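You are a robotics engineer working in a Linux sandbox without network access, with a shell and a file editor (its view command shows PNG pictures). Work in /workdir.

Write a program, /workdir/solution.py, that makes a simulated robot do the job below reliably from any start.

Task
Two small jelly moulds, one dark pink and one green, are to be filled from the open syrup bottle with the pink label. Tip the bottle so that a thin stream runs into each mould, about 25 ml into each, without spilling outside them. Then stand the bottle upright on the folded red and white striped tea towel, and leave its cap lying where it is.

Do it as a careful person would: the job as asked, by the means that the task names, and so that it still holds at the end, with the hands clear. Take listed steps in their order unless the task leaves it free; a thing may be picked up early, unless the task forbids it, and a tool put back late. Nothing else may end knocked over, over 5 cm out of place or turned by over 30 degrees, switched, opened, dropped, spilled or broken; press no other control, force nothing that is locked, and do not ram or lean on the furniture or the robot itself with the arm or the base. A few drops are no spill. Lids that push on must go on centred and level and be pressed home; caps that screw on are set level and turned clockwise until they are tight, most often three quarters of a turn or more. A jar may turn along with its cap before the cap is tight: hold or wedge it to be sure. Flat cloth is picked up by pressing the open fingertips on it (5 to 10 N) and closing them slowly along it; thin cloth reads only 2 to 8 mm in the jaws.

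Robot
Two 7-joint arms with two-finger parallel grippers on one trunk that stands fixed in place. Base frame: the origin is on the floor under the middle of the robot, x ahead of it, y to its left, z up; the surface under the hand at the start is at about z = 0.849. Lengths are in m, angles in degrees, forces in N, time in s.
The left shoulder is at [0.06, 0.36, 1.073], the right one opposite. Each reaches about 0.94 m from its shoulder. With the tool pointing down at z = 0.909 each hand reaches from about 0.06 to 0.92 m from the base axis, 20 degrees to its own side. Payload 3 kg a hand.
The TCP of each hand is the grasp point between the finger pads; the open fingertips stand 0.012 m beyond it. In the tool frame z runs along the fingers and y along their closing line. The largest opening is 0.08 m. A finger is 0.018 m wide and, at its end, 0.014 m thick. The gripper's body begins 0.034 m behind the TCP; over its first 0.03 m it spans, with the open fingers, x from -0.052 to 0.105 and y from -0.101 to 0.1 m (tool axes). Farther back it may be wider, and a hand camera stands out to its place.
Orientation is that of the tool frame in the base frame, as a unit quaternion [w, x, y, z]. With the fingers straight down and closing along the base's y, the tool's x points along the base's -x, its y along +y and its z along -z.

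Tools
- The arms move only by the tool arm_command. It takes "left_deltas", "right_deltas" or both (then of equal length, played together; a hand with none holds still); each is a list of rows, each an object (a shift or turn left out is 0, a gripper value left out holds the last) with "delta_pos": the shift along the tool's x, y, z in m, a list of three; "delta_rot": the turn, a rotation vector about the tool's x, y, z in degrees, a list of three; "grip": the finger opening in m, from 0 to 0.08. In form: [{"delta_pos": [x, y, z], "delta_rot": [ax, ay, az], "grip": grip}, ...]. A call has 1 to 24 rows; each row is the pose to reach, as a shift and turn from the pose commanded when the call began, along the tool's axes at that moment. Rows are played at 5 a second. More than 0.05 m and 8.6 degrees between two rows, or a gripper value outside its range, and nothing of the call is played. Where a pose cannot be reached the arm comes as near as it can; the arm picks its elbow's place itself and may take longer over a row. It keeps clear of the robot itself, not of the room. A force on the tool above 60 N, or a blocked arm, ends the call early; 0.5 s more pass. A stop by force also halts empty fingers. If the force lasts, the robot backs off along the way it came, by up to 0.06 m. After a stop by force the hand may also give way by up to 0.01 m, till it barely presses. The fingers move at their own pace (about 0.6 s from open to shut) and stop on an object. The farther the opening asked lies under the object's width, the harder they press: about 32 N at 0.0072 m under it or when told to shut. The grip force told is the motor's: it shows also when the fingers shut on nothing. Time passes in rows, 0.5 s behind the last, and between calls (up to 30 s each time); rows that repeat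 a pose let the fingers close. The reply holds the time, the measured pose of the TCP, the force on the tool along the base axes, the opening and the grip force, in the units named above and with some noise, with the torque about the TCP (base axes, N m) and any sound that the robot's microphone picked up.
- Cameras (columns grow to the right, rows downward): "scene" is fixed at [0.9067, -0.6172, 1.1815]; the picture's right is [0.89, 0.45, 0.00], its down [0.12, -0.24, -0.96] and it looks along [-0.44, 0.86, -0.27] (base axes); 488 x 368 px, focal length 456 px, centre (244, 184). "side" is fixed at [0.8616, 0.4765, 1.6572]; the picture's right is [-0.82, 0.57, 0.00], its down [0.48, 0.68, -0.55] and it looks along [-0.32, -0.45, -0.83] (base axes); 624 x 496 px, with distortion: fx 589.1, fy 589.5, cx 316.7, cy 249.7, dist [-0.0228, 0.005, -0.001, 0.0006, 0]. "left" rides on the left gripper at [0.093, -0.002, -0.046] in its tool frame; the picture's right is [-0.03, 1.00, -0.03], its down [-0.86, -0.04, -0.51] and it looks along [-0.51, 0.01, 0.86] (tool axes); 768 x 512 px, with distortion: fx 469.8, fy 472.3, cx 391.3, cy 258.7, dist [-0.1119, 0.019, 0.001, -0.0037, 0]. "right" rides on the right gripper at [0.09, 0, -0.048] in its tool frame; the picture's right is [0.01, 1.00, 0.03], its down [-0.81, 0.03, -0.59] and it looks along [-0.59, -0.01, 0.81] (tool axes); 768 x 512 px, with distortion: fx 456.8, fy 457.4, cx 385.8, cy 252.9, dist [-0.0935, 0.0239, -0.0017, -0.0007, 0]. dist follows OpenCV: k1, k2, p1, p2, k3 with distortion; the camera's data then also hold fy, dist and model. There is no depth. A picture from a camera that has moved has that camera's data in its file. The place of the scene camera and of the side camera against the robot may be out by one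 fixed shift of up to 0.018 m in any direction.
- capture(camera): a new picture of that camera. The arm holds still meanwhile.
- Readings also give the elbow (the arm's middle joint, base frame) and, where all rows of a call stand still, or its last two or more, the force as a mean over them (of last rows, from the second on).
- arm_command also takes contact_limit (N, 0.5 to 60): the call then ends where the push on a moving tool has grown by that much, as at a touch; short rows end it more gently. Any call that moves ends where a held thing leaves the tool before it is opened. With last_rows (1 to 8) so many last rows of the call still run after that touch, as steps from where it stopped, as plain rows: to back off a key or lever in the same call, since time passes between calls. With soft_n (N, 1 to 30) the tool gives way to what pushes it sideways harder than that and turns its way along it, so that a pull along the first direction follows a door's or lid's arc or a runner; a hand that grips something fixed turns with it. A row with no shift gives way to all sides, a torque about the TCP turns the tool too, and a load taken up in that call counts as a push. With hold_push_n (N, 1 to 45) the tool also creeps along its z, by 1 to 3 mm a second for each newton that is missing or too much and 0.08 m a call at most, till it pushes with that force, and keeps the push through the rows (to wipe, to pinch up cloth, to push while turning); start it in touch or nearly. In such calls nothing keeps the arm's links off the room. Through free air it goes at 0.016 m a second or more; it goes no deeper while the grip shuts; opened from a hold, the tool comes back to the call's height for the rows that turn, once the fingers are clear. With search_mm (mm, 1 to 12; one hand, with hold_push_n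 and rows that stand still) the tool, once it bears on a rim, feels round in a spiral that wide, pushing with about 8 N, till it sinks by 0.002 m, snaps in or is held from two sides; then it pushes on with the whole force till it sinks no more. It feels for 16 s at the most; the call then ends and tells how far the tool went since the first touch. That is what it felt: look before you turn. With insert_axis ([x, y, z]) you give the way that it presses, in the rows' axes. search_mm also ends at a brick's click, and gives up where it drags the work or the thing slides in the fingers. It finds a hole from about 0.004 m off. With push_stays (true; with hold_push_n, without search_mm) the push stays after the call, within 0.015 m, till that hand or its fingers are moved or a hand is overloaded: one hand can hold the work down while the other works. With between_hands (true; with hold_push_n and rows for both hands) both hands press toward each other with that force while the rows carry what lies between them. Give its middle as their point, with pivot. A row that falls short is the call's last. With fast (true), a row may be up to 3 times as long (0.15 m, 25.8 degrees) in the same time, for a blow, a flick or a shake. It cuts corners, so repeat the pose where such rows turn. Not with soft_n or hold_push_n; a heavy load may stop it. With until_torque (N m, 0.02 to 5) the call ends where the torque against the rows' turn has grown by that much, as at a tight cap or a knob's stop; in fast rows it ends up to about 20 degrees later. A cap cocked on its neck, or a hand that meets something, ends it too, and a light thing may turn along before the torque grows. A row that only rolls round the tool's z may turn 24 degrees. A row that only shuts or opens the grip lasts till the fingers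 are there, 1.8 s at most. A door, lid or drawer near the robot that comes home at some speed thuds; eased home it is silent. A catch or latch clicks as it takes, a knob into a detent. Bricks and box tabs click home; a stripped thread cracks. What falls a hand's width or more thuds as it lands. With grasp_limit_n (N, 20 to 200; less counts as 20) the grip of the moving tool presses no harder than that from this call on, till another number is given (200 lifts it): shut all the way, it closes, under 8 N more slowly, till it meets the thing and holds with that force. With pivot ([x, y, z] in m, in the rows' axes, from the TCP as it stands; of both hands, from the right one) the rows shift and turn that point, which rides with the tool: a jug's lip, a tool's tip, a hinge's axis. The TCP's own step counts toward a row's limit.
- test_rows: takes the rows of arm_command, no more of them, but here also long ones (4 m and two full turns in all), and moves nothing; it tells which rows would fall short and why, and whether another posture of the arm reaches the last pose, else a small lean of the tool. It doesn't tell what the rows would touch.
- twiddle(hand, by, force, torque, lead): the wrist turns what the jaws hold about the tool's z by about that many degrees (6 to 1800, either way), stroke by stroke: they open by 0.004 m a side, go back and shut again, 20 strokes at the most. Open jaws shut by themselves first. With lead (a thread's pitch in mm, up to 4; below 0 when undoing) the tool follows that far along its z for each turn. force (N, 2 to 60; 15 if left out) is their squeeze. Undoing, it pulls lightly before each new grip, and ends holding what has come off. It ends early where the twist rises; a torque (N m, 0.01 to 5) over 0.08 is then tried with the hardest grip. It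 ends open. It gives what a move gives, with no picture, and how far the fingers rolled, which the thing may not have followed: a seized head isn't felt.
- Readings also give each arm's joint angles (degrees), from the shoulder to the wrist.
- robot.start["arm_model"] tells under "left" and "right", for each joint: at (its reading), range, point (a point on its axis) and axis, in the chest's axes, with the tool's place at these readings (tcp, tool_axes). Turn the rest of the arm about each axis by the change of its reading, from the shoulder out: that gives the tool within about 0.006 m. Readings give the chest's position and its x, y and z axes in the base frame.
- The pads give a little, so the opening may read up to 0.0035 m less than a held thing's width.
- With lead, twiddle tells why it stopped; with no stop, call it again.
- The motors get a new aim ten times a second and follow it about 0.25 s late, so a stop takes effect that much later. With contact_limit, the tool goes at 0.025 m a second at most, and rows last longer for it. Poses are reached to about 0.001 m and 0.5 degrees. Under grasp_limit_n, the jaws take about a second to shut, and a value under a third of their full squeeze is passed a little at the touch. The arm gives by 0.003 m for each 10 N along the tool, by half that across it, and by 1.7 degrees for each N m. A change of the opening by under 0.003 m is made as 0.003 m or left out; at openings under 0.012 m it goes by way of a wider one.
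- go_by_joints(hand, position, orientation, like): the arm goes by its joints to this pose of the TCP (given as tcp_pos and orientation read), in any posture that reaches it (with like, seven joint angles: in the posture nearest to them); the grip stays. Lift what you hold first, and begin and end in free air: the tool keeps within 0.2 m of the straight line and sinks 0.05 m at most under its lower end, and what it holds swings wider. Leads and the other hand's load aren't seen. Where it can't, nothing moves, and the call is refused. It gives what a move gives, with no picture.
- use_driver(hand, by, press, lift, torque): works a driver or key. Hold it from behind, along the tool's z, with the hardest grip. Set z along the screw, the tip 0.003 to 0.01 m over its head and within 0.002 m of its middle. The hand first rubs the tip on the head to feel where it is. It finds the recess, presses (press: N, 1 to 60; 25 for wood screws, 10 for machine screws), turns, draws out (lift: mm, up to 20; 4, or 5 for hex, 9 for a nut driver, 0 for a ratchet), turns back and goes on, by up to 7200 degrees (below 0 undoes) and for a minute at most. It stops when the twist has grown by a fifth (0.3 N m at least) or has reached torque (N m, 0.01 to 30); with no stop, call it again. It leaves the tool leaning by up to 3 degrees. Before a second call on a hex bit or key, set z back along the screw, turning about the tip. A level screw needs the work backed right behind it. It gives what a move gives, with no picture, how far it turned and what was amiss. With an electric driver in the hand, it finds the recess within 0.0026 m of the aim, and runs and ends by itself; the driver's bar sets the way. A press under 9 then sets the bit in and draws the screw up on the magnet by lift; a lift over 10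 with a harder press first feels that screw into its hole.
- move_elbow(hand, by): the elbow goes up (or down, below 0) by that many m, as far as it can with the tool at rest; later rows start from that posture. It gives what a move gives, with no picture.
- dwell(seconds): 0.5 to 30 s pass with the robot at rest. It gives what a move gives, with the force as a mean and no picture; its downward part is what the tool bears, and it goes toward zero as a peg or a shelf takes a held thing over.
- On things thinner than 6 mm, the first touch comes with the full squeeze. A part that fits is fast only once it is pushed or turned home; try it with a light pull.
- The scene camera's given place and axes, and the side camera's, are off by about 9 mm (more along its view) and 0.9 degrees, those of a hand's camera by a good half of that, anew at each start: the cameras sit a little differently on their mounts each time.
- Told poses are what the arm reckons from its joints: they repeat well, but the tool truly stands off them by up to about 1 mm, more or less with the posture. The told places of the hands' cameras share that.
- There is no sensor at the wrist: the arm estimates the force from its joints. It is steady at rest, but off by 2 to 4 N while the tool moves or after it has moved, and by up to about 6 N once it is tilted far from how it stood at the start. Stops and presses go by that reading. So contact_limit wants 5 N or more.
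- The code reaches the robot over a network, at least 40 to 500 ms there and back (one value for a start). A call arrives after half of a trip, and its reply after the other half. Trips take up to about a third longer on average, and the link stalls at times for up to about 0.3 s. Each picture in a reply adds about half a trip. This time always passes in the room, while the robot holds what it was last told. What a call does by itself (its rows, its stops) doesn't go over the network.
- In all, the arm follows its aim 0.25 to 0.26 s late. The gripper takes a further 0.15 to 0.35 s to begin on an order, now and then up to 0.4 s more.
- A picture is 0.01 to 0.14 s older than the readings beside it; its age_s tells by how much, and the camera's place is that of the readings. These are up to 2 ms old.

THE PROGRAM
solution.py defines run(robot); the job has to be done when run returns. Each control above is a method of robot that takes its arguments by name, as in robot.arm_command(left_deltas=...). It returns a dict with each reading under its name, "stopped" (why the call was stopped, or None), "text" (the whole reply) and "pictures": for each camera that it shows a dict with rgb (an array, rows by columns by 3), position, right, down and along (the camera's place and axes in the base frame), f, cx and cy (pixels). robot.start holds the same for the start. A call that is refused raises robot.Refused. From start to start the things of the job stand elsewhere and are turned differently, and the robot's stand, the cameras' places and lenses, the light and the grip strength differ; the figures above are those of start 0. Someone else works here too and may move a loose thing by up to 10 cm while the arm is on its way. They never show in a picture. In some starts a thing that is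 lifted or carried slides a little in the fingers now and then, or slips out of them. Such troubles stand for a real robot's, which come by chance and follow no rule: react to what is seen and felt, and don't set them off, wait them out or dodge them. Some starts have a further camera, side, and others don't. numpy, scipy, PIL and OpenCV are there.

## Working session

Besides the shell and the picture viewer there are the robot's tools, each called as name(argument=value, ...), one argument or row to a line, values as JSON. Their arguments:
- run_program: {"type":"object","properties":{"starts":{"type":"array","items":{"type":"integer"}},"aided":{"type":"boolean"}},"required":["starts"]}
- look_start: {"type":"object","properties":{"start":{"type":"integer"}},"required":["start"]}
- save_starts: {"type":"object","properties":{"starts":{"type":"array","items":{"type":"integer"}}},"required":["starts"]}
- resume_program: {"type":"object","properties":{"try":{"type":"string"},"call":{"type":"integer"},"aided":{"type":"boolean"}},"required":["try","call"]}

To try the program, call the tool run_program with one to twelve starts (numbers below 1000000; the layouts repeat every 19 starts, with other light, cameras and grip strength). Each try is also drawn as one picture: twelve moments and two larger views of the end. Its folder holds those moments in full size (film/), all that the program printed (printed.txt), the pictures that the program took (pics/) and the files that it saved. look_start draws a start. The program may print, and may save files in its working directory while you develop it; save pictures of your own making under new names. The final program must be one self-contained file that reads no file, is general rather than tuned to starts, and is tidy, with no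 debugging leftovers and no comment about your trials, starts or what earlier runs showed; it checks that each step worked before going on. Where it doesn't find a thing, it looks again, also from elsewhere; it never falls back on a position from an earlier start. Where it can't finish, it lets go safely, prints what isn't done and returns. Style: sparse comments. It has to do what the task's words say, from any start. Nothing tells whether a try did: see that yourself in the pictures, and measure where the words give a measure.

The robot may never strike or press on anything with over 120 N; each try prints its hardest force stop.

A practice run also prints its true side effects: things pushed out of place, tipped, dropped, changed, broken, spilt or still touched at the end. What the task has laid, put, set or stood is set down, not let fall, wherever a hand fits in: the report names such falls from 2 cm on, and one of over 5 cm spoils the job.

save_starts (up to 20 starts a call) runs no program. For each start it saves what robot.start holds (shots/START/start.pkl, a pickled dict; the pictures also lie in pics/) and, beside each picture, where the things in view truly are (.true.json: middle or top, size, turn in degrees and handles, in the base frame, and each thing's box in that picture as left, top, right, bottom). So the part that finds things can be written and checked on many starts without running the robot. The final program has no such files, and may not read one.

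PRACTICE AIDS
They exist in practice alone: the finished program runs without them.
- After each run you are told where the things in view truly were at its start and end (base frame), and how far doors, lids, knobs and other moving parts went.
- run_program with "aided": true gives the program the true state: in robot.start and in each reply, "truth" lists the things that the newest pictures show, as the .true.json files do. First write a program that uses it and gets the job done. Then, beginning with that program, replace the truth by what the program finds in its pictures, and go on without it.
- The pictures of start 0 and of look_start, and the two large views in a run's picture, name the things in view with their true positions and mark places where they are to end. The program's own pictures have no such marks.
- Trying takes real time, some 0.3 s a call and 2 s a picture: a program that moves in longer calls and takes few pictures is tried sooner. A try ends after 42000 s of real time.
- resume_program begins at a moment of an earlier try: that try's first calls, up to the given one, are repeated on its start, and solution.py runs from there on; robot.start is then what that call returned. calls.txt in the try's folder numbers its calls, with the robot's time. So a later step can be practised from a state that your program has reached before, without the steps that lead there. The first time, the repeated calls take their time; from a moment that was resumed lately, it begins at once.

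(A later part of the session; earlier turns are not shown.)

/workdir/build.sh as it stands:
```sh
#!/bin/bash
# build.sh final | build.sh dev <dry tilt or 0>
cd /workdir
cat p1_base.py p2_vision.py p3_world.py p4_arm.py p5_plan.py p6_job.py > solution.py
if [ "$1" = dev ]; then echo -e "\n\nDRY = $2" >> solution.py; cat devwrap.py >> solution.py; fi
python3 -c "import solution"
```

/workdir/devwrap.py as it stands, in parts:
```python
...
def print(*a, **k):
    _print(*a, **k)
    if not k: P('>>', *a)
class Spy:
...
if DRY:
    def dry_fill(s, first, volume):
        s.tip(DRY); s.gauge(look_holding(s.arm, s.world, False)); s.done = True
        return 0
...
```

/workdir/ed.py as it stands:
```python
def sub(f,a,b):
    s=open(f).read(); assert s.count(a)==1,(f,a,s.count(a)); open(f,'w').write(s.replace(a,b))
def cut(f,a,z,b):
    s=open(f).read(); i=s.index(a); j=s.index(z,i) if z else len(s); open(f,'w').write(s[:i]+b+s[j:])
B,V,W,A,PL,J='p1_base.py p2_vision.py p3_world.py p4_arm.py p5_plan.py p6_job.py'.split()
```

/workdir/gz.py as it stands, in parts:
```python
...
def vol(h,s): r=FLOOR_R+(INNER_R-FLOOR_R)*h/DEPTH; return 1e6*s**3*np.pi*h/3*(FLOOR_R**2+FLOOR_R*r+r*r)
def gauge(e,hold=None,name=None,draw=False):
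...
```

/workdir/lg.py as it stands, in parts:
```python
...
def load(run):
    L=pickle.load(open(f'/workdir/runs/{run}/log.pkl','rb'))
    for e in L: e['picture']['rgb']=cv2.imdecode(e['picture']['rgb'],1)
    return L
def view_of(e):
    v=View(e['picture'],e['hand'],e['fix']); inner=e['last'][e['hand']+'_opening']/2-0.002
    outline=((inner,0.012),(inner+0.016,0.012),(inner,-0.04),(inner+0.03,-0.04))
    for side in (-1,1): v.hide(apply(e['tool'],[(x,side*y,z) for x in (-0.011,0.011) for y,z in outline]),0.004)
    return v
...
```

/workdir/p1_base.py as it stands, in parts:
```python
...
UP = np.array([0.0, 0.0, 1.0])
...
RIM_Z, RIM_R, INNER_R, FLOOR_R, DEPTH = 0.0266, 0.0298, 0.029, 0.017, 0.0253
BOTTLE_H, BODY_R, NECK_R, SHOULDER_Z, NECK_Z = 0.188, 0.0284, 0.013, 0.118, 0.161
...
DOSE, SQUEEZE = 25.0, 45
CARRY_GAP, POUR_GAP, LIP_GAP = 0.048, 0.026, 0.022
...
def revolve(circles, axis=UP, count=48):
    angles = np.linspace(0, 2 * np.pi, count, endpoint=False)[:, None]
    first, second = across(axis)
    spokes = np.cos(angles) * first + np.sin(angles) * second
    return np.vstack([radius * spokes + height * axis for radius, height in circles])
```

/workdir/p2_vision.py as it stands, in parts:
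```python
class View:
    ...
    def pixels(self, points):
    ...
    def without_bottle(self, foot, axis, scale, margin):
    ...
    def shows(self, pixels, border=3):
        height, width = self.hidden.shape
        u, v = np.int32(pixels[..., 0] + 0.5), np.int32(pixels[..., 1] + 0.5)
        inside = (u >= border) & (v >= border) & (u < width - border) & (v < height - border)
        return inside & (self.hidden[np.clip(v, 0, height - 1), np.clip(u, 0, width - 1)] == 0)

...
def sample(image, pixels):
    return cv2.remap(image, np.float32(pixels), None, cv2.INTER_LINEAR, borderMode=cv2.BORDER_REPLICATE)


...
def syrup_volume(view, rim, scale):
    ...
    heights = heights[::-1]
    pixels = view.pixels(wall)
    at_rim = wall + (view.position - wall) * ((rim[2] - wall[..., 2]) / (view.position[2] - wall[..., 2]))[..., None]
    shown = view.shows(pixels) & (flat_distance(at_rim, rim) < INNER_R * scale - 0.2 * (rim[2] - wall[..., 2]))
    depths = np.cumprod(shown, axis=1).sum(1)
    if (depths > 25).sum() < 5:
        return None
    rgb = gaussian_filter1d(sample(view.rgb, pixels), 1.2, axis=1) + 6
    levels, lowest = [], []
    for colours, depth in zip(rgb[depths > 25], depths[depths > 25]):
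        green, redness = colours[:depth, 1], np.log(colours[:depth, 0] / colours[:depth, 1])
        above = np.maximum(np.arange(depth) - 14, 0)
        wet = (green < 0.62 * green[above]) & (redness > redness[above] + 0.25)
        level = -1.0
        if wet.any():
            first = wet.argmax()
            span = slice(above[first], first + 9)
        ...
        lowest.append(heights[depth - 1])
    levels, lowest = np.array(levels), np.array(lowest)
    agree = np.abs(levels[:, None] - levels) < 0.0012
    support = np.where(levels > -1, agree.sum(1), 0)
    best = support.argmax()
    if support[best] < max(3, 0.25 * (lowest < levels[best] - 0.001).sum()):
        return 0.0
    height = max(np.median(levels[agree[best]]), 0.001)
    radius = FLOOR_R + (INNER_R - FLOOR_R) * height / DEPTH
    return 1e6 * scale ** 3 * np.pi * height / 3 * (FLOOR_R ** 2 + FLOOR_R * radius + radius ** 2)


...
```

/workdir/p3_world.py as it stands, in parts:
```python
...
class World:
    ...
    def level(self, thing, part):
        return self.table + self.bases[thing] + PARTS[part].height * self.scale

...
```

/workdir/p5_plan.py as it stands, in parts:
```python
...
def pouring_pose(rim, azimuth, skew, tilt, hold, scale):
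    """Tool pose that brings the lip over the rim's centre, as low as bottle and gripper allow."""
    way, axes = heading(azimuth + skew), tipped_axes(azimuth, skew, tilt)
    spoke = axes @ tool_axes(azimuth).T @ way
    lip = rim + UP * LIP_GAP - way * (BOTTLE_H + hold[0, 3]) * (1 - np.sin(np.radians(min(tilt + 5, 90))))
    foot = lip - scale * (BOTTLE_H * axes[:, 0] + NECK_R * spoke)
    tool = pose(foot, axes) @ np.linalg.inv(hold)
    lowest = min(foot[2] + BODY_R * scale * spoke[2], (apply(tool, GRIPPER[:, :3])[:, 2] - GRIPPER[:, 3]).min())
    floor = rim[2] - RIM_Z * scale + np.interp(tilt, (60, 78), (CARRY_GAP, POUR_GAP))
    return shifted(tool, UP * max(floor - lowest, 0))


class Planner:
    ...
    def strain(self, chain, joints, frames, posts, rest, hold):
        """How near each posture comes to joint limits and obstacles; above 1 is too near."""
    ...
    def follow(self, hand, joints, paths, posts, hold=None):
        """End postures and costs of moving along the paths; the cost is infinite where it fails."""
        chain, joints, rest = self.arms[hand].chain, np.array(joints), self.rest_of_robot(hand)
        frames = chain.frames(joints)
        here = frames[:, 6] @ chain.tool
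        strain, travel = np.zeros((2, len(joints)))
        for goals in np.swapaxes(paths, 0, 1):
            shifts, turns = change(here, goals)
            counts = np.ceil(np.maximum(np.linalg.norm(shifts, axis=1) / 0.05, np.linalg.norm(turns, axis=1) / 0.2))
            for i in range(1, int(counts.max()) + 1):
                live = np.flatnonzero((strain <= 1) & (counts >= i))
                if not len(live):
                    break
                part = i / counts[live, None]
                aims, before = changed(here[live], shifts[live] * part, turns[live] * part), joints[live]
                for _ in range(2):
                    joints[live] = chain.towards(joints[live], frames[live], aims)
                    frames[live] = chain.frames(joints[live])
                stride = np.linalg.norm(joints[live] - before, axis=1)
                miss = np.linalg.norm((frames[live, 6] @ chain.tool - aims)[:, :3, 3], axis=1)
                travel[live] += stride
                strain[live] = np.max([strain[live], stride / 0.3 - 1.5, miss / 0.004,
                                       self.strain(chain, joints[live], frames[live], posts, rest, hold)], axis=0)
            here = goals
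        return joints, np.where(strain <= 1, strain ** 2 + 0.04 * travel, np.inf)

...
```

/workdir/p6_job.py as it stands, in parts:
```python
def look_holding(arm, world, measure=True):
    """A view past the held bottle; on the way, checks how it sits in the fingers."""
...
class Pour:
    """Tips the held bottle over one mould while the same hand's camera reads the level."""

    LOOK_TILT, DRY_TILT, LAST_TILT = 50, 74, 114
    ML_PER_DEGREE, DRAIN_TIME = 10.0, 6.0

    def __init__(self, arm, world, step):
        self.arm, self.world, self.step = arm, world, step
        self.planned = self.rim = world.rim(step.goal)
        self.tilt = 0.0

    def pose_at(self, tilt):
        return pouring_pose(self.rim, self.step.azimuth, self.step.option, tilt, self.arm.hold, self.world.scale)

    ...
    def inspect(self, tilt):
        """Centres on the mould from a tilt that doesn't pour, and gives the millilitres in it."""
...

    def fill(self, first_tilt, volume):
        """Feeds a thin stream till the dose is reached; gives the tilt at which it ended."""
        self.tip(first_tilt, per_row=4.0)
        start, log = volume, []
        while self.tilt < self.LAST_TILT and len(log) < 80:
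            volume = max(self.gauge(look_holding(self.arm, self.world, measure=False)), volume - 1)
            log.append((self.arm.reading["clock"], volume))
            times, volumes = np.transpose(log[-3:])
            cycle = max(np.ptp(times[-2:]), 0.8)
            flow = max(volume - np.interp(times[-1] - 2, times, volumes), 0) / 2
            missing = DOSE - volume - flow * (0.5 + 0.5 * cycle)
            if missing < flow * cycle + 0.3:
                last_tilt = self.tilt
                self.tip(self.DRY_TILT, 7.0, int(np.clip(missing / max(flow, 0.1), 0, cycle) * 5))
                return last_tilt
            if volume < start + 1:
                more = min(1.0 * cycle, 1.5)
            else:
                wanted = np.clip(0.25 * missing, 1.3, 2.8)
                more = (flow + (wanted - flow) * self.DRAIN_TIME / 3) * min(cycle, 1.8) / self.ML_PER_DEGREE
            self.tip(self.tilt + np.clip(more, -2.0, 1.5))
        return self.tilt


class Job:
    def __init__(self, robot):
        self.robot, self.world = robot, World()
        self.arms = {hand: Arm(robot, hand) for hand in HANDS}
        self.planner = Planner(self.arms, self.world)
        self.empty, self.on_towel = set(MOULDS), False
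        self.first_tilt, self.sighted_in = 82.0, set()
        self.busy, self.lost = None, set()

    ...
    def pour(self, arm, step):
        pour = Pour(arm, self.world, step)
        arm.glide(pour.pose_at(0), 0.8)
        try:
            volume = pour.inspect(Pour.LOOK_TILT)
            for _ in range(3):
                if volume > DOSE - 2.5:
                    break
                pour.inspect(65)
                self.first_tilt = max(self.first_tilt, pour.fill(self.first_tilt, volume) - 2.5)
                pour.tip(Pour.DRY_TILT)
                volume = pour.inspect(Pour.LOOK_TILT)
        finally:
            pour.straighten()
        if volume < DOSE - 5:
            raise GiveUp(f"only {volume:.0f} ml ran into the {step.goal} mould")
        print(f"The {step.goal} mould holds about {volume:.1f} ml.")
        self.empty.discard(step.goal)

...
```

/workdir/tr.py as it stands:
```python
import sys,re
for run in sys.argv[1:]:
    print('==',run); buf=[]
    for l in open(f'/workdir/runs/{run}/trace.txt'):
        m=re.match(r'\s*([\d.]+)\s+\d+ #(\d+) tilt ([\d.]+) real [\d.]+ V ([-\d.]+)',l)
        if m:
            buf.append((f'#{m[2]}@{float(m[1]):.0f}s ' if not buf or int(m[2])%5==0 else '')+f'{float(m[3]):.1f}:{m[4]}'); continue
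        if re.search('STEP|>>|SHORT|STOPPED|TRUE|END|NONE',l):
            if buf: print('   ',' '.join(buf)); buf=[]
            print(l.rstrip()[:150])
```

View /workdir/v/a.png

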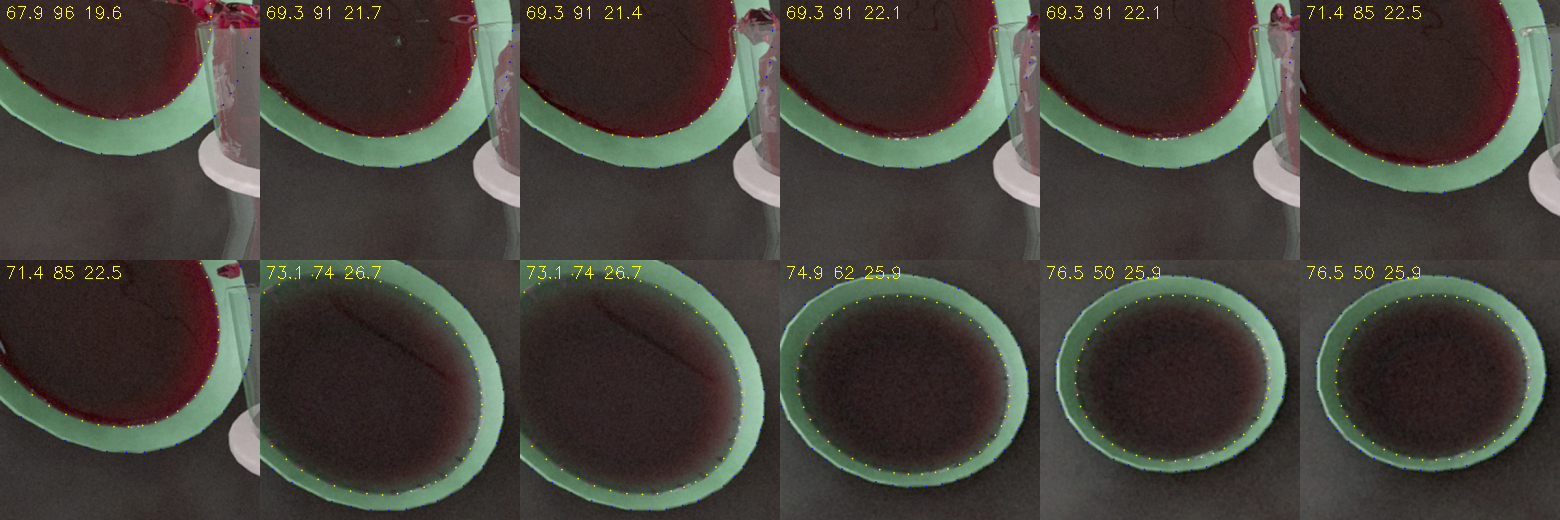

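```bash
cd /workdir && cat > t25.py <<'EOF'
from gz import *
def prof(e,h,n=None):
    V,f,_=gauge(e,h,n)
    if not V or V<5: return
    s=e['scale']; b=e['tool']@h; v=view_of(e).without_bottle(b[:3,3],b[:3,0],s,.001); L=brentq(lambda x:vol(x,s)-V,0,.03)
    hs=L+np.array([2,-.8,-1.6,-2.4,-3.2,-4.5])*1e-3
    p=f.centre+s*revolve([(FLOOR_R+(INNER_R-FLOOR_R)*x/DEPTH,x-DEPTH) for x in hs],count=90).reshape(len(hs),90,3); px=v.pixels(p); ok=v.shows(px).all(0)
    rgb=sample(v.rgb,px)[:,ok]+6; g=rgb[1:,:,1]/rgb[0,:,1]; r=np.log(rgb[...,0]/rgb[...,1]); r=r[1:]-r[0]
    return round(V,1),np.int32(np.median(g,axis=1)*100),np.int32(np.median(r,axis=1)*100)
if __name__=='__main__':
  for run,soft in (('013_start21',(46,47,48,49,51)),('013_start31',(29,)),('014_start31',(6,7,8,9,10))):
    L=load(run); h=L[8]['hold']
    for i,e in enumerate(L):
        if e['hold'] is None or e['step'][0]!='pour' or (run[-2:]=='21' and i in (20,50,40,41,42)): continue
        p=prof(e,h)
        if p: print(run,i,e['step'][2],'SOFT' if i in soft else '    ',*p)
EOF
python3 t25.py
```

```text
013_start21 19 green      8.5 [36 25 22 22 24] [ 83 110 121 111  99]
013_start21 35 pink      5.3 [47 43 77 42 44] [49 55  0 48 58]
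013_start21 36 pink      13.4 [31 24 31 35 26] [68 77 54 43 56]
013_start21 37 pink      21.7 [42 29 27 28 27] [44 70 69 65 59]
013_start21 38 pink      22.1 [40 27 25 27 28] [49 76 72 66 57]
013_start21 39 pink      21.7 [41 24 22 18 19] [36 67 92 86 77]
013_start21 43 pink      22.1 [34 24 22 21 19] [60 84 93 87 92]
013_start21 44 pink      21.7 [29 19 20 17 20] [ 72  93  98 106  96]
013_start21 45 pink      25.4 [33 23 25 22 23] [66 88 81 85 71]
013_start21 46 pink SOFT 32.1 [50 43 37 33 30] [12 22 31 42 49]
013_start21 47 green SOFT 16.1 [59 50 43 38 33] [19 26 32 40 52]
013_start21 48 green SOFT 16.4 [55 48 43 38 34] [23 27 33 41 52]
013_start21 49 green SOFT 22.5 [45 41 39 38 33] [18 24 31 39 52]
013_start21 51 green SOFT 39.7 [46 41 37 32 27] [16 26 36 44 57]
013_start31 25 green      8.8 [26 22 15 16 17] [107 122 134 128 110]
013_start31 26 green      12.8 [20 15 15 16 17] [114 133 130 121 109]
013_start31 27 green      16.2 [23 17 12 14 16] [109 136 150 141 117]
013_start31 28 green      19.6 [20 14 13 14 18] [128 147 148 135 108]
013_start31 29 green SOFT 25.9 [50 44 39 36 32] [18 25 33 40 48]
013_start31 38 pink      6.7 [20 20 21 20 23] [125 113  99 104  78]
013_start31 39 pink      10.5 [20 15 15 16 19] [115 124 124 113  88]
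013_start31 40 pink      13.1 [15 14 16 18 23] [136 139 121 104  81]
013_start31 41 pink      16.2 [20 14 14 15 17] [119 148 140 124 102]
013_start31 42 pink      18.5 [19 15 14 13 17] [115 134 144 140 108]
013_start31 43 pink      20.7 [15 13 11 12 16] [130 149 156 143 114]
013_start31 44 pink      22.9 [41 25 19 19 20] [50 82 99 95 87]
014_start31 0 green      21.7 [16 11 12 13 15] [133 163 149 145 123]
014_start31 1 green      21.4 [11  9 11 12 15] [165 172 159 147 120]
014_start31 2 green      22.1 [20 14 11 12 15] [124 148 159 146 127]
014_start31 3 green      22.1 [17 13 11 12 14] [128 152 164 151 124]
014_start31 4 green      22.5 [18 12 11 11 13] [120 156 164 156 134]
014_start31 5 green      22.5 [17 12 10 11 13] [127 156 167 158 137]
014_start31 6 green SOFT 26.7 [45 41 38 34 28] [16 25 34 43 55]
014_start31 7 green SOFT 26.7 [46 41 37 34 29] [14 26 35 44 55]
014_start31 8 green SOFT 25.9 [47 42 38 35 31] [18 27 35 42 53]
014_start31 9 green SOFT 25.9 [48 44 40 36 31] [17 25 34 41 51]
014_start31 10 green SOFT 25.9 [49 43 40 35 31] [18 24 33 42 51]
```

```bash
cd /workdir && python3 - <<'EOF'
from ed import *
cut(V,"    levels, lowest = [], []","    radius = FLOOR_R + (INNER_R - FLOOR_R) * height",'''    levels, reddening = np.full(len(rgb), -1.0), np.zeros(len(rgb))
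    for i in np.flatnonzero(depths > 25):
        red, green = rgb[i, :depths[i], :2].T
        above = np.maximum(np.arange(depths[i]) - 14, 0)
        redder = np.log(red / green * green[above] / red[above])
        wet = (green < 0.62 * green[above]) & (redder > 0.2)
        if wet.any():
            first = wet.argmax()
            span = slice(above[first], first + 9)
            half = 0.5 * (green[above[first]] + green[span].min())
            levels[i], reddening[i] = heights[span][(green[span] < half).argmax()] + 0.0001, redder[span][-1]
    agree = np.abs(levels[:, None] - levels) < 0.0012
    support = np.where(levels > -1, agree.sum(1), 0)
    best = support.argmax()
    if support[best] < max(3, 0.25 * ((depths > 25) & (heights[depths - 1] < levels[best] - 0.001)).sum()):
        return 0.0
    # Syrup that beads off the wall shows a deep red edge, a little below its level.
    beaded = np.median(reddening[agree[best]]) > 0.45
    height = max(np.median(levels[agree[best]]) + 0.0016 * beaded, 0.002)
''')
EOF
python3 gz.py | sed 's/ q[01]...//g'; python3 - <<'EOF'
from gz import *
print([round(gauge(e)[0],1) for e in load('014_start31')])
EOF
cat > flow.py <<'EOF'
import numpy as np,pickle
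from scipy.interpolate import RegularGridInterpolator
from scipy.optimize import least_squares
def table(wall=0.0015):
    z=np.arange(.005,.158,.001); r=np.interp(z,(.115,.158),(.0284-wall,.013-wall)); T=np.arange(70,118.1,1.); Vs=np.arange(0,220,1.); H=[]
    for t in np.radians(T):
        hs=np.arange(-.06,.06,.0002); rn=.013-wall
        sill=max(.158*np.cos(t)-rn*np.sin(t),.188*np.cos(t)-rn*np.sin(t))
        d=np.clip((sill+hs[:,None]-z*np.cos(t))/np.sin(t)/r,-1,1); V=(r*r*(np.arccos(-d)+d*np.sqrt(1-d*d))).sum(1)*1e3
        H.append(np.interp(Vs,V+np.arange(len(V))*1e-9,hs)*1000)
    return np.array(H)
HT=table()
def head(t,V):
    a=min(max(t-70,0),47.99); b=min(max(V,0.01),218); i,j=int(a),int(b); a-=i;b-=j
    return (HT[i,j]*(1-b)+HT[i,j+1]*b)*(1-a)+(HT[i+1,j]*(1-b)+HT[i+1,j+1]*b)*a
class Bottle:
    def __init__(s,V,k=1.2,h0=2.,neck=1.5,tau=.4,n=1.5,pin=0): s.V,s.k,s.h0,s.neck,s.tau,s.n,s.pin=V,k,h0,neck,tau,n,pin; s.N=0; s.M=0; s.q=0; s.qmax=0; s.on=False
    def step(s,t,dt):
        h=head(t,s.V)-s.h0
        s.on=h>s.pin or (s.on and h>.3*s.pin)
        q=s.k*max(h,0)**s.n*s.on; s.V-=q*dt; s.N+=q*dt
        s.q=max(s.N-s.neck,0)/s.tau*(t>86); s.N-=s.q*dt; s.M+=s.q*dt; s.qmax=max(s.q,s.qmax)
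        if t<86: s.V+=s.N; s.N=0
if __name__=='__main__':
    D=pickle.load(open('pours.pkl','rb'))
    seg={'013_start21':(.4,[(10,19,0,0),(23,36,16,0),(39,45,41,24.7)]),'013_start31':(.1,[(10,28,0,0),(32,43,25.7,0)])}
    def res(p,show=False):
        out=[]
        for V0,(run,(lat,S)) in zip(p[:2],seg.items()):
            for a,b,gone,M in S:
                d=D[run]; d=d[(d[:,0]>=a)&(d[:,0]<=b)]; B=Bottle(V0-gone,*p[2:]); B.M=M
                ts=np.arange(d[0,1],d[-1,1]+1,.05); tilt=np.interp(ts,np.column_stack([d[:,1]-.5,d[:,1]-.2]).ravel(),np.column_stack([np.roll(d[:,2],1),d[:,2]]).ravel()); Ms=[]
                for t in tilt: B.step(t,.05); Ms.append(B.M)
                m=np.interp(d[:,1]+lat-.07,ts,Ms); out+=list(m-d[:,3])
                if show: print(m[-8:].round(1),d[-8:,3].round(1))
        return np.array(out+[(p[4]-1.5),(p[5]-.4)*4,(p[6]-1.5)*2])
    r=least_squares(res,[80,60,1.2,2,1.5,.4,1.5],diff_step=.01); print(r.x,r.cost); res(r.x,True)
EOF
python3 flow.py
```

```text
#18 71.1 93.5 2.1 | #19 72.8 94.0 10.8 | #20 80.5 45.0 15.0 | #35 122.3 95.5 7.4 | #36 123.9 95.8 16.1 | #37 130.3 46.1 25.0 | #38 133.2 60.9 25.4 | #39 137.1 88.4 24.9 | #40 138.8 89.4 24.5 | #41 140.5 90.8 24.9 | #42 142.2 92.3 24.9 | #43 143.8 93.7 25.4 | #44 145.6 95.2 24.9 | #45 147.2 96.8 28.9 | #46 152.8 42.2 33.1 | #47 162.4 47.3 16.4 | #48 165.7 65.6 16.4 | #49 169.3 103.5 22.9 | #50 177.3 44.9 37.5 | #51 187.1 50.5 40.2 | 
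#24 64.0 95.9 5.7 | #25 65.0 95.9 10.9 | #26 66.0 96.3 15.2 | #27 66.9 96.3 18.9 | #28 67.9 96.3 22.5 | #29 72.5 49.8 25.9 | #37 89.6 98.4 4.8 | #38 90.6 98.9 8.7 | #39 91.5 98.9 12.8 | #40 92.5 98.9 15.6 | #41 93.5 99.4 18.9 | #42 94.5 99.4 21.4 | #43 95.5 99.4 23.6 | #44 100.5 50.1 25.9 | 
[np.float64(24.7), np.float64(24.4), np.float64(25.1), np.float64(25.1), np.float64(25.5), np.float64(25.5), np.float64(27.1), np.float64(27.1), np.float64(26.3), np.float64(26.3), np.float64(25.9)]
[107.41926774  86.8449694    0.90206782   6.06993909   1.98745025
   0.50724689   1.46783459] 12.44193271616301
[ 0.   0.   0.   0.   0.   0.   4.1 12.5] [ 0.   0.   0.   0.   0.   0.   2.1 10.8]
[ 0.   0.   0.   0.   0.   0.6  6.6 14.8] [ 0.   0.   0.   0.   0.   0.   7.4 16.1]
[24.7 24.7 24.7 24.7 24.7 24.7 25.8] [24.9 24.5 24.9 24.9 25.4 24.9 28.9]
[ 0.   0.   1.   5.  10.5 15.  18.7 21.9] [ 0.   0.   0.   5.7 10.9 15.2 18.9 22.5]
[ 1.1  4.6  9.2 13.1 16.4 19.  21.3 23.2] [ 0.   4.8  8.7 12.8 15.6 18.9 21.4 23.6]
```

```bash
cd /workdir && python3 - <<'EOF'
from ed import *
sub(J,"""    LOOK_TILT, DRY_TILT, LAST_TILT = 50, 74, 114
    ML_PER_DEGREE, DRAIN_TIME = 10.0, 6.0
""","""    LOOK_TILT, AIM_TILT, DRY_TILT, LAST_TILT = 50, 65, 76, 116
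    STREAM = 2.5  # ml a second
""")
cut(J,"    def fill(","class Job:",'''    def fill(self, first_tilt):
        """Feeds a thin stream till the dose is reached; gives the last tilt at which nothing ran yet."""
        self.tip(first_tilt, per_row=3.0)
        times, volumes, onset = [], [], first_tilt
        while self.tilt < self.LAST_TILT and len(times) < 120:
            times.append(self.arm.reading["clock"])
            volumes.append(max([self.gauge(look_holding(self.arm, self.world, measure=False))] + volumes[-1:]))
            cycle = np.median(np.diff(times[-6:])) if len(times) > 1 else 1.0
            running = np.array(volumes) > volumes[0] + 1.5
            more, flow = 0.5 * min(cycle, 1.5), 0.0
            if running[-1]:
                flow = (volumes[-1] - np.interp(times[-1] - 1.5, times, volumes)) / 1.5
                flow = flow if running[-2] else max(flow, self.STREAM)
                ml_per_degree = np.interp(self.tilt, (94, 100, 106), (10, 6, 3))
                more = np.clip((2 * self.STREAM - flow) * min(cycle, 1.5) / ml_per_degree, -1.5, 1.5)
            else:
                onset = self.tilt
            # The stream goes on while the picture arrives and the arm begins to follow.
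            missing = DOSE - volumes[-1] - flow * (0.6 * cycle - 0.15)
            if missing < max(flow * cycle, 2.0):
                self.tip(self.DRY_TILT, 7.0, round(5 * np.clip(missing / max(flow, 1.0), 0, 2.5)))
                break
            self.tip(self.tilt + more)
        return onset


''')
sub(J,"""                if volume > DOSE - 2.5:
                    break
                pour.inspect(65)
                self.first_tilt = max(self.first_tilt, pour.fill(self.first_tilt, volume) - 2.5)
                pour.tip(Pour.DRY_TILT)
""","""                if volume > DOSE - 3:
                    break
                pour.inspect(Pour.AIM_TILT)
                self.first_tilt = max(self.first_tilt, pour.fill(self.first_tilt) - 3)
                pour.tip(Pour.DRY_TILT, wait_rows=3)
""")
sub(J,"self.first_tilt, self.sighted_in = 82.0, set()","self.first_tilt, self.sighted_in = 84.0, set()")
sub(PL,"    lip = rim + UP * LIP_GAP - way * (BOTTLE_H + hold[0, 3]) * (1 - np.sin(np.radians(min(tilt + 5, 90))))\n",
"    short = (BOTTLE_H + hold[0, 3]) * (1 - np.sin(np.radians(min(tilt + 5, 90))))\n    lip = rim + UP * LIP_GAP + way * (0.002 - short)\n")
sub(PL,"""            for i in range(1, int(counts.max()) + 1):
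""","""            strain[np.linalg.norm(turns, axis=1) > 2.95] = np.inf  # a half turn might go either way round
            for i in range(1, int(counts.max()) + 1):
""")
sub('devwrap.py',"def dry_fill(s, first, volume):","def dry_fill(s, first):")
EOF
cat > t26.py <<'EOF'
import lg
from lg import *
from flow import Bottle
rng=np.random.default_rng(1)
lg.look_holding=lambda *a,**k:None
class Sim(Pour):
    def __init__(s,B,trip): s.B,s.trip,s.t,s.tilt,s.real=B,trip,0,65.,65.; s.arm=types.SimpleNamespace(reading={}); s.world=None; s.n=0
    def net(s,k): s.go([s.real]*int((k*s.trip*(1+rng.exponential(.2))+(rng.random()<.04)*rng.uniform(0,.3))/.05+.5))
    def go(s,ts):
        for t in ts: s.B.step(t,.05); s.t+=.05
    def tip(s,tilt,per_row=6.,wait_rows=0):
        n=int(abs(tilt-s.tilt)/per_row)+1; s.tilt=tilt; goal=tilt if abs(tilt-s.real)>.4 else s.real
        s.net(.5); s.go([s.real]*(5+4*wait_rows)+list(np.linspace(s.real,goal,4*n))+[goal]*5); s.real=goal; s.arm.reading['clock']=round(s.t,1); s.net(.5)
    def gauge(s,v):
        s.net(.5); M=s.B.M-s.B.q*rng.uniform(.01,.14); s.net(1); s.go([s.real]); s.n+=1
        return 0. if M<2 else M+rng.normal(0,.3)
for trip in (.04,.15,.3,.5):
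    R=[]
    for k in range(120):
        B=Bottle(rng.uniform(65,150),.9*rng.uniform(.5,2),rng.uniform(4.5,6.5),2,.5,1.47,rng.choice([0,.7,1.5])); first=84; row=[]
        for m in range(2):
            B.M=0;B.qmax=0; p=Sim(B,trip); tops=-1
            for _ in range(3):
                if B.M>22: break
                first=max(first,p.fill(first)-3); p.tip(76,wait_rows=3); p.tip(65); tops+=1
            row+=[B.M,B.qmax,tops,p.t]
        R.append(row)
    print(trip,*np.percentile(R,(0,5,50,95,100),axis=0).T[[0,1,3,4,5,7]],np.sum(R,0)[[2,6]])
    R=[]
    for k in range(60):
        B=Bottle(rng.uniform(35,100),.9*rng.uniform(.5,2),rng.uniform(4.5,6.5),2,.5,1.47,rng.choice([0,.7,1.5])); B.M=rng.uniform(12,22); p=Sim(B,trip); p.fill(88); p.tip(76); R.append(B.M)
    print('  top-up',np.percentile(R,(0,5,50,95,100)))
EOF
python3 t26.py
```

```text
0.04 [23.3 24.7 25.7 26.9 27.6] [2.5 2.7 3.2 4.8 5.5] [21.4 23.2 29.7 38.8 41.1] [23.8 24.5 25.6 26.5 27.2] [2.4 2.6 3.  3.9 5.2] [22.7 23.8 25.9 29.5 31.4] [0. 0.]
  top-up [21.8 24.5 25.7 27.2 27.3]
0.15 [22.7 23.6 25.4 26.9 28.6] [2.7 2.8 3.6 5.2 6.4] [21.6 22.9 29.8 39.9 41.2] [23.2 23.6 25.4 26.7 27.9] [2.3 2.5 3.1 4.2 5.4] [23.5 24.5 27.  31.3 32.2] [0. 0.]
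  top-up [23.4 24.  25.8 27.7 28.8]
0.3 [22.5 23.1 25.6 28.  30.9] [2.6 2.8 3.4 5.3 5.8] [24.2 25.8 34.9 43.4 57.9] [22.5 23.1 24.7 26.9 28.4] [2.1 2.5 3.1 4.  5.2] [23.5 26.3 29.5 34.2 43.5] [6. 2.]
  top-up [23.8 23.9 25.8 28.7 30.6]
0.5 [22.1 22.9 24.8 26.5 31.1] [2.1 2.2 2.9 4.  4.8] [28.9 31.2 43.2 55.3 58.7] [22.8 23.2 24.7 26.5 30.5] [1.8 2.  2.6 3.7 4.3] [31.9 33.8 37.3 44.  64.6] [3. 3.]
  top-up [20.9 22.1 24.9 29.1 32.4]
```

```bash
cd /workdir && ./build.sh dev 0
```

```text
(no output)
```

run_program(
  starts=[26,21,28,32,20,7],
  aided=true,
)

```text
start 26: the program ran to its end; ended at 210 s after 181 calls; force stops 0; side effects: none; picture: runs/015_start26/film.png
truly, at the start (base frame, m): table rose syrup bottle middle [0.828, 0.276, 0.98], turned 90.0 degrees; pink jelly mould middle [0.743, 0.055, 0.898], turned -61.0 degrees; green jelly mould middle [0.574, -0.088, 0.898], turned -63.0 degrees; folded tea towel middle [0.848, -0.216, 0.892]; lid middle [0.805, 0.155, 0.892], turned -177.0 degrees
truly, at the end (base frame, m): table rose syrup bottle middle [0.851, -0.21, 0.991], turned 75.0 degrees; pink jelly mould middle [0.743, 0.055, 0.898], turned -61.0 degrees; green jelly mould middle [0.574, -0.088, 0.898], turned -63.0 degrees; folded tea towel middle [0.851, -0.213, 0.892]
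truly, parts that move: sink window first slat turns from 0 (shut) to 70 (open) degrees: 60 at the start, 60 to 60 on the way, 60 at the end; sink window second slat turns from 0 (shut) to 70 (open) degrees: 60 at the start, 60 to 60 on the way, 60 at the end; sink window third slat turns from 0 (shut) to 70 (open) degrees: 60 at the start, 60 to 60 on the way, 60 at the end
The pink mould holds about 25.6 ml.
The green mould holds about 25.7 ml.
Done: both moulds are filled and the bottle stands on the towel.

start 21: the program ran to its end; ended at 174 s after 120 calls; force stops 0; side effects: none; picture: runs/015_start21/film.png
truly, at the start (base frame, m): table rose syrup bottle middle [0.577, 0.408, 0.988], turned 62.0 degrees; pink jelly mould middle [0.584, 0.169, 0.906], turned 175.0 degrees; green jelly mould middle [0.579, 0.272, 0.906], turned 132.0 degrees; folded tea towel middle [0.834, 0.331, 0.9]
truly, at the end (base frame, m): table rose syrup bottle middle [0.834, 0.331, 0.998], turned 46.0 degrees; pink jelly mould middle [0.584, 0.169, 0.906], turned 175.0 degrees; green jelly mould middle [0.579, 0.272, 0.906], turned 132.0 degrees; folded tea towel middle [0.834, 0.331, 0.899]
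truly, parts that move: sink window third slat turns from 0 (shut) to 70 (open) degrees: 60 at the start, 60 to 60 on the way, 60 at the end
The green mould holds about 27.0 ml.
The pink mould holds about 29.6 ml.
Done: both moulds are filled and the bottle stands on the towel.

start 28: the program ran to its end; ended at 225 s after 189 calls; force stops 0; side effects: none; picture: runs/015_start28/film.png
truly, at the start (base frame, m): table rose syrup bottle middle [0.574, 0.243, 0.959], turned -27.0 degrees; pink jelly mould middle [0.581, -0.054, 0.879], turned -10.0 degrees; green jelly mould middle [0.794, -0.241, 0.879], turned 141.0 degrees; folded tea towel middle [0.943, 0.078, 0.873]; lid middle [0.827, 0.243, 0.873], turned -180.0 degrees
truly, at the end (base frame, m): table rose syrup bottle middle [0.943, 0.066, 0.969], turned -55.0 degrees; pink jelly mould middle [0.581, -0.054, 0.879], turned -10.0 degrees; green jelly mould middle [0.794, -0.241, 0.879], turned 141.0 degrees; folded tea towel middle [0.944, 0.076, 0.872]
truly, parts that move: sink window first slat turns from 0 (shut) to 70 (open) degrees: 60 at the start, 60 to 60 on the way, 60 at the end; sink window second slat turns from 0 (shut) to 70 (open) degrees: 60 at the start, 60 to 60 on the way, 60 at the end; sink window third slat turns from 0 (shut) to 70 (open) degrees: 60 at the start, 60 to 60 on the way, 60 at the end; sink window fourth slat turns from 0 (shut) to 70 (open) degrees: 60 at the start, 60 to 60 on the way, 60 at the end; sink window fifth slat turns from 0 (shut) to 70 (open) degrees: 60 at the start, 60 to 60 on the way, 60 at the end
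The pink mould holds about 26.0 ml.
The green mould holds about 26.0 ml.
Not done (lost from sight: bottle): the bottle isn't on the towel.

start 32: the program ran to its end; ended at 231 s after 182 calls; force stops 0; side effects: none; picture: runs/015_start32/film.png
truly, at the start (base frame, m): table rose syrup bottle middle [0.775, 0.391, 0.979], turned 59.0 degrees; pink jelly mould middle [0.832, 0.131, 0.897], turned -88.0 degrees; green jelly mould middle [0.675, -0.181, 0.897], turned 126.0 degrees; folded tea towel middle [0.939, -0.059, 0.892]
truly, at the end (base frame, m): table rose syrup bottle middle [0.936, -0.059, 0.991], turned 70.0 degrees; pink jelly mould middle [0.832, 0.131, 0.897], turned -88.0 degrees; green jelly mould middle [0.675, -0.181, 0.897], turned 126.0 degrees; folded tea towel middle [0.939, -0.059, 0.891]
truly, parts that move: sink window first slat turns from 0 (shut) to 70 (open) degrees: 60 at the start, 60 to 60 on the way, 60 at the end; sink window second slat turns from 0 (shut) to 70 (open) degrees: 60 at the start, 60 to 60 on the way, 60 at the end; sink window third slat turns from 0 (shut) to 70 (open) degrees: 60 at the start, 60 to 60 on the way, 60 at the end; sink window fourth slat turns from 0 (shut) to 70 (open) degrees: 60 at the start, 60 to 60 on the way, 60 at the end
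The pink mould holds about 26.1 ml.
The green mould holds about 26.1 ml.
Planning anew: the towel isn't where it was.
Done: both moulds are filled and the bottle stands on the towel.

start 20: the program ran to its end; ended at 170 s after 145 calls; force stops 0; side effects: none; picture: runs/015_start20/film.png
truly, at the start (base frame, m): table rose syrup bottle middle [0.721, 0.488, 0.965], turned 15.0 degrees; pink jelly mould middle [0.865, 0.228, 0.885], turned 85.0 degrees; green jelly mould middle [0.601, -0.095, 0.885], turned 90.0 degrees; folded tea towel middle [0.826, -0.037, 0.879]; fried pasty middle [0.304, 0.948, 0.886], turned -148.0 degrees; fried pasty middle [0.389, 0.946, 0.886], turned -153.0 degrees; sesame ball middle [0.26, 1.009, 0.894], turned 62.0 degrees; scale pan middle [0.054, 1.006, 1.064], slid to 0.002 (shut 0.0, open 0.024); leaf wrapped rice roll middle [0.405, 1.011, 0.888], turned -178.0 degrees; cake tray middle [0.344, 1.018, 0.882], turned -178.0 degrees; sesame ball middle [0.313, 1.042, 0.894], turned 22.0 degrees; sesame ball middle [0.262, 1.065, 0.894], turned -18.0 degrees; leaf wrapped rice roll middle [0.408, 1.051, 0.888], turned 177.0 degrees; dial scale middle [0.054, 1.006, 0.952], turned -178.0 degrees
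truly, at the end (base frame, m): table rose syrup bottle middle [0.823, -0.036, 0.975], turned -30.0 degrees; pink jelly mould middle [0.865, 0.228, 0.885], turned 85.0 degrees; green jelly mould middle [0.601, -0.095, 0.885], turned 90.0 degrees; folded tea towel middle [0.826, -0.037, 0.879]
truly, parts that move: scale pan slides from 0 (shut) to 24 (open) mm: 2 at the start, 2 to 2 on the way, 2 at the end; sink window first slat turns from 0 (shut) to 70 (open) degrees: 60 at the start, 60 to 60 on the way, 60 at the end; sink window second slat turns from 0 (shut) to 70 (open) degrees: 60 at the start, 60 to 60 on the way, 60 at the end; sink window third slat turns from 0 (shut) to 70 (open) degrees: 60 at the start, 60 to 60 on the way, 60 at the end
The green mould holds about 25.5 ml.
The pink mould holds about 25.9 ml.
Done: both moulds are filled and the bottle stands on the towel.

start 7: the program ran to its end; ended at 269 s after 188 calls; force stops 0; side effects: none; picture: runs/015_start7/film.png
truly, at the start (base frame, m): table rose syrup bottle middle [0.828, 0.276, 0.98], turned 90.0 degrees; pink jelly mould middle [0.743, 0.055, 0.898], turned -61.0 degrees; green jelly mould middle [0.574, -0.088, 0.898], turned -63.0 degrees; folded tea towel middle [0.848, -0.216, 0.892]; fried pasty middle [0.355, 0.963, 0.9], turned -151.0 degrees; fried pasty middle [0.441, 0.956, 0.9], turned -156.0 degrees
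truly, at the end (base frame, m): table rose syrup bottle middle [0.846, -0.215, 0.991], turned 0.0 degrees; pink jelly mould middle [0.743, 0.055, 0.898], turned -61.0 degrees; green jelly mould middle [0.574, -0.088, 0.898], turned -63.0 degrees; folded tea towel middle [0.848, -0.216, 0.892]
truly, parts that move: sink window first slat turns from 0 (shut) to 70 (open) degrees: 60 at the start, 60 to 60 on the way, 60 at the end; sink window second slat turns from 0 (shut) to 70 (open) degrees: 60 at the start, 60 to 60 on the way, 60 at the end; sink window third slat turns from 0 (shut) to 70 (open) degrees: 60 at the start, 60 to 60 on the way, 60 at the end; sink window fourth slat turns from 0 (shut) to 70 (open) degrees: 60 at the start, 60 to 60 on the way, 60 at the end
Planning anew: the bottle slipped.
The pink mould holds about 25.6 ml.
The green mould holds about 25.1 ml.
Done: both moulds are filled and the bottle stands on the towel.
```

```bash
cd /workdir; python3 - <<'EOF'
from ed import *
sub('tr.py',"""            buf.append((f'#{m[2]}@{float(m[1]):.0f}s ' if not buf or int(m[2])%5==0 else '')+f'{float(m[3]):.1f}:{m[4]}'); continue""",
"""            if float(m[4])==0 and all(b.endswith(':0.0') for b in buf): buf=[]
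            buf.append((f'#{m[2]}@{float(m[1]):.0f}s ' if not buf else '')+f'{float(m[3]):.1f}:{m[4]}'); continue""")
sub('tr.py',"'STEP|>>|SHORT|STOPPED|TRUE|END|NONE'","'anew|Not done|SHORT|left the tool|TRUE|END|NONE|holds about'")
EOF
python3 tr.py 015_start{26,21,28,32,20,7} | grep -v holds; tail -12 runs/015_start28/trace.txt | cut -c1-150;  grep towel runs/015_start32/trace.txt | tail -7 | cut -c1-150; grep "held \[" runs/015_start{7,26}/trace.txt | cut -c15-75 | awk '{k=$6 $7 $8; if(k!=p)print; p=k}'
```

```text
== 015_start26
    #28@72s 92.3:0.0 92.8:2.0 93.0:2.4 93.4:5.2 93.7:8.0 93.9:11.2 94.0:14.0 94.2:16.4 94.4:18.9 94.7:21.6 50.0:25.6
    #51@107s 94.1:0.0 94.6:2.0 94.9:3.5 95.2:5.4 95.6:7.2 95.9:9.2 96.3:12.5 96.5:14.6 96.7:17.0 97.0:20.1 97.2:22.4 50.0:25.7
 195.7  1397 TRUE MOVE towel [3. 3. 0.]
 210.3  1425 END
== 015_start21
    #22@82s 92.0:0.0 92.8:3.8 93.1:6.5 93.6:13.0 93.8:17.1 94.2:22.4 50.0:27.0
    #38@121s 94.0:0.0 94.8:2.1 95.1:4.3 95.8:10.5 96.0:15.3 96.4:18.5 96.9:26.5 50.0:29.6
 174.2  1162 END
== 015_start28
  47.7    84 #7 held NONE 0.0555
    #7@48s 50.0:0.0
  50.0    90 #8 held NONE 0.0555
    #30@75s 94.7:0.0 95.2:1.9 95.4:1.9 95.9:6.7 96.1:8.2 96.4:13.1 96.6:13.4 97.0:16.0 97.4:20.9
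  88.2   546 #39 held NONE 0.0551
    #39@88s 50.0:26.0
    #53@114s 97.2:0.0 97.8:2.6 98.1:5.4 98.4:7.1 98.8:10.1 99.2:12.4 99.6:15.6 100.0:18.3 100.3:20.7 100.8:23.2 50.0:26.0
 219.7  1348 >> Not done (lost from sight: bottle): the bottle isn't on the towel.
 224.6  1355 END
== 015_start32
    #27@75s 93.3:0.0 93.8:2.0 94.1:2.0 94.6:2.0 95.2:7.0 95.4:10.6 95.5:14.4 95.7:16.8 96.0:19.4 96.4:23.2 50.0:26.1
    #51@114s 96.3:0.0 96.8:3.5 97.2:7.0 97.5:9.5 97.8:12.8 98.2:14.7 98.6:18.2 99.0:21.2 50.0:26.1
 203.9  1465 >> Planning anew: the towel isn't where it was.
 231.2  1528 END
== 015_start20
    #28@85s 93.4:0.0 94.0:4.0 94.2:7.1 94.5:10.3 94.7:12.7 95.0:15.9 95.3:18.6 95.6:21.5 50.0:25.5
    #48@123s 95.5:0.0 96.0:3.1 96.3:6.0 96.7:8.9 97.0:12.4 97.2:14.6 97.6:17.6 98.0:20.8 50.0:25.9
 170.2  1229 END
== 015_start7
  56.5    88 STOPPED stopped in row 5 (left hand): the held thing left the tool;  [-1.2, -2.1, 0.4] [0.8, 0.0, -1.2]
  56.5    88 >> Planning anew: the bottle slipped.
    #30@125s 92.5:0.0 93.0:2.1 93.3:4.3 93.6:5.2 94.1:9.3 94.3:14.3 94.5:18.1 94.7:21.1 50.0:25.6
    #49@162s 94.0:0.0 94.6:2.4 94.9:3.8 95.3:5.0 95.8:9.3 96.1:12.3 96.4:16.3 96.7:18.8 97.0:21.5 50.0:25.1
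 268.9  1471 END
 189.6  1271 #71 held [ 0. -0.  0.] [-0. -0.] 0.0555
 189.6  1271 STEP call 170 place left towel 0 [941.4  77.3 874.5]
 195.5  1292 #72 held [-3.9  0.1 -1.5] [-0.  0.] 0.0551
 195.5  1292 #72 l -pink -green towel[ 0.8 -0.5] z-0.5 s1.005 n4 [-0.2 -3.  -0.7  0.  -1.1  1.3]
 198.4  1303 #73 held [-3.9  0.1 -1.5] [-0.  0.] 0.0551
 202.6  1319 STOPPED stopped in row 11 (left hand): the force on the tool changed [-0.1, -1.5, -0.2] [0.4, 0.7, 2.0]
 204.4  1326 grip 0.0802 0.0 z 0.096 [0.6, -0.8, -1.3] foot None
 208.4  1333 #74 l -bottle towel[-1.9  2.2] z-0.5 s1.005 n5 [-0.2 -3.  -0.7  0.  -1.1  1.3]
 219.7  1348 >> Not done (lost from sight: bottle): the bottle isn't on the towel.
 221.1  1350 grip 0.0802 0.0 z 0.096 [-0.2, -1.6, -0.5] foot None
 223.6  1354 grip 0.0798 0.1 z 0.0987 [1.1, 0.1, 0.0] foot None
 224.6  1355 END
 194.4  1434 STEP call 163 place right towel 0 [936.  -59.7 892.8]
 201.0  1457 #68 r -pink -green towel[3.4 1.9] z-1.4 s1.022 n4 [ 0.5  1.5 -1.8  6.  -1.4  3.1]
 203.9  1465 >> Planning anew: the towel isn't where it was.
 203.9  1465 STEP call 167 place right towel 0 [932.9 -60.3 892.8]
 207.7  1476 #69 r -pink -green towel[3.5 3.7] z-1.4 s1.022 n4 [ 0.5  1.5 -1.8  6.  -1.4  3.1]
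 220.3  1513 #71 r bottle[ 2.6 -0.8] towel[-3.2  1.4] z-1.4 s1.022 n5 [ 0.5  1.5 -1.8  6.  -1.4  3.1]
 231.2  1528 >> Done: both moulds are filled and the bottle stands on the towel.
7/trace.txt:  98.2   156 #12 held [ 0. -0.  0.] [0. 0.] 0.055
7/trace.txt: 104.1   170 #13 held [-0.  0.  0.] [0. 0.] 0.055
7/trace.txt: 147.8   651 #39 held [-0. -0.  0.] [0. 0.] 0.055
7/trace.txt: 239.4  1382 #66 held [-0. -0. -0.] [-0. -0.] 0.0
7/trace.txt: 246.5  1411 #67 held [-0. -0.  0.] [0. 0.] 0.055
26/trace.txt:  43.6    70 #7 held [ 0.  0. -0.] [ 0. -0.] 0.0
26/trace.txt:  50.7    87 #8 held [-4.   0.8  1.5] [-0. -0.] 
26/trace.txt: 121.3  1083 #62 held [-7.7  0.7  0.8] [-0. -0.]
26/trace.txt: 182.2  1331 #70 held [ 0. -0.  0.] [-0. -0.] 0.
26/trace.txt: 189.0  1357 #71 held [-4.8  0.5  1. ] [-0.  0.]
```

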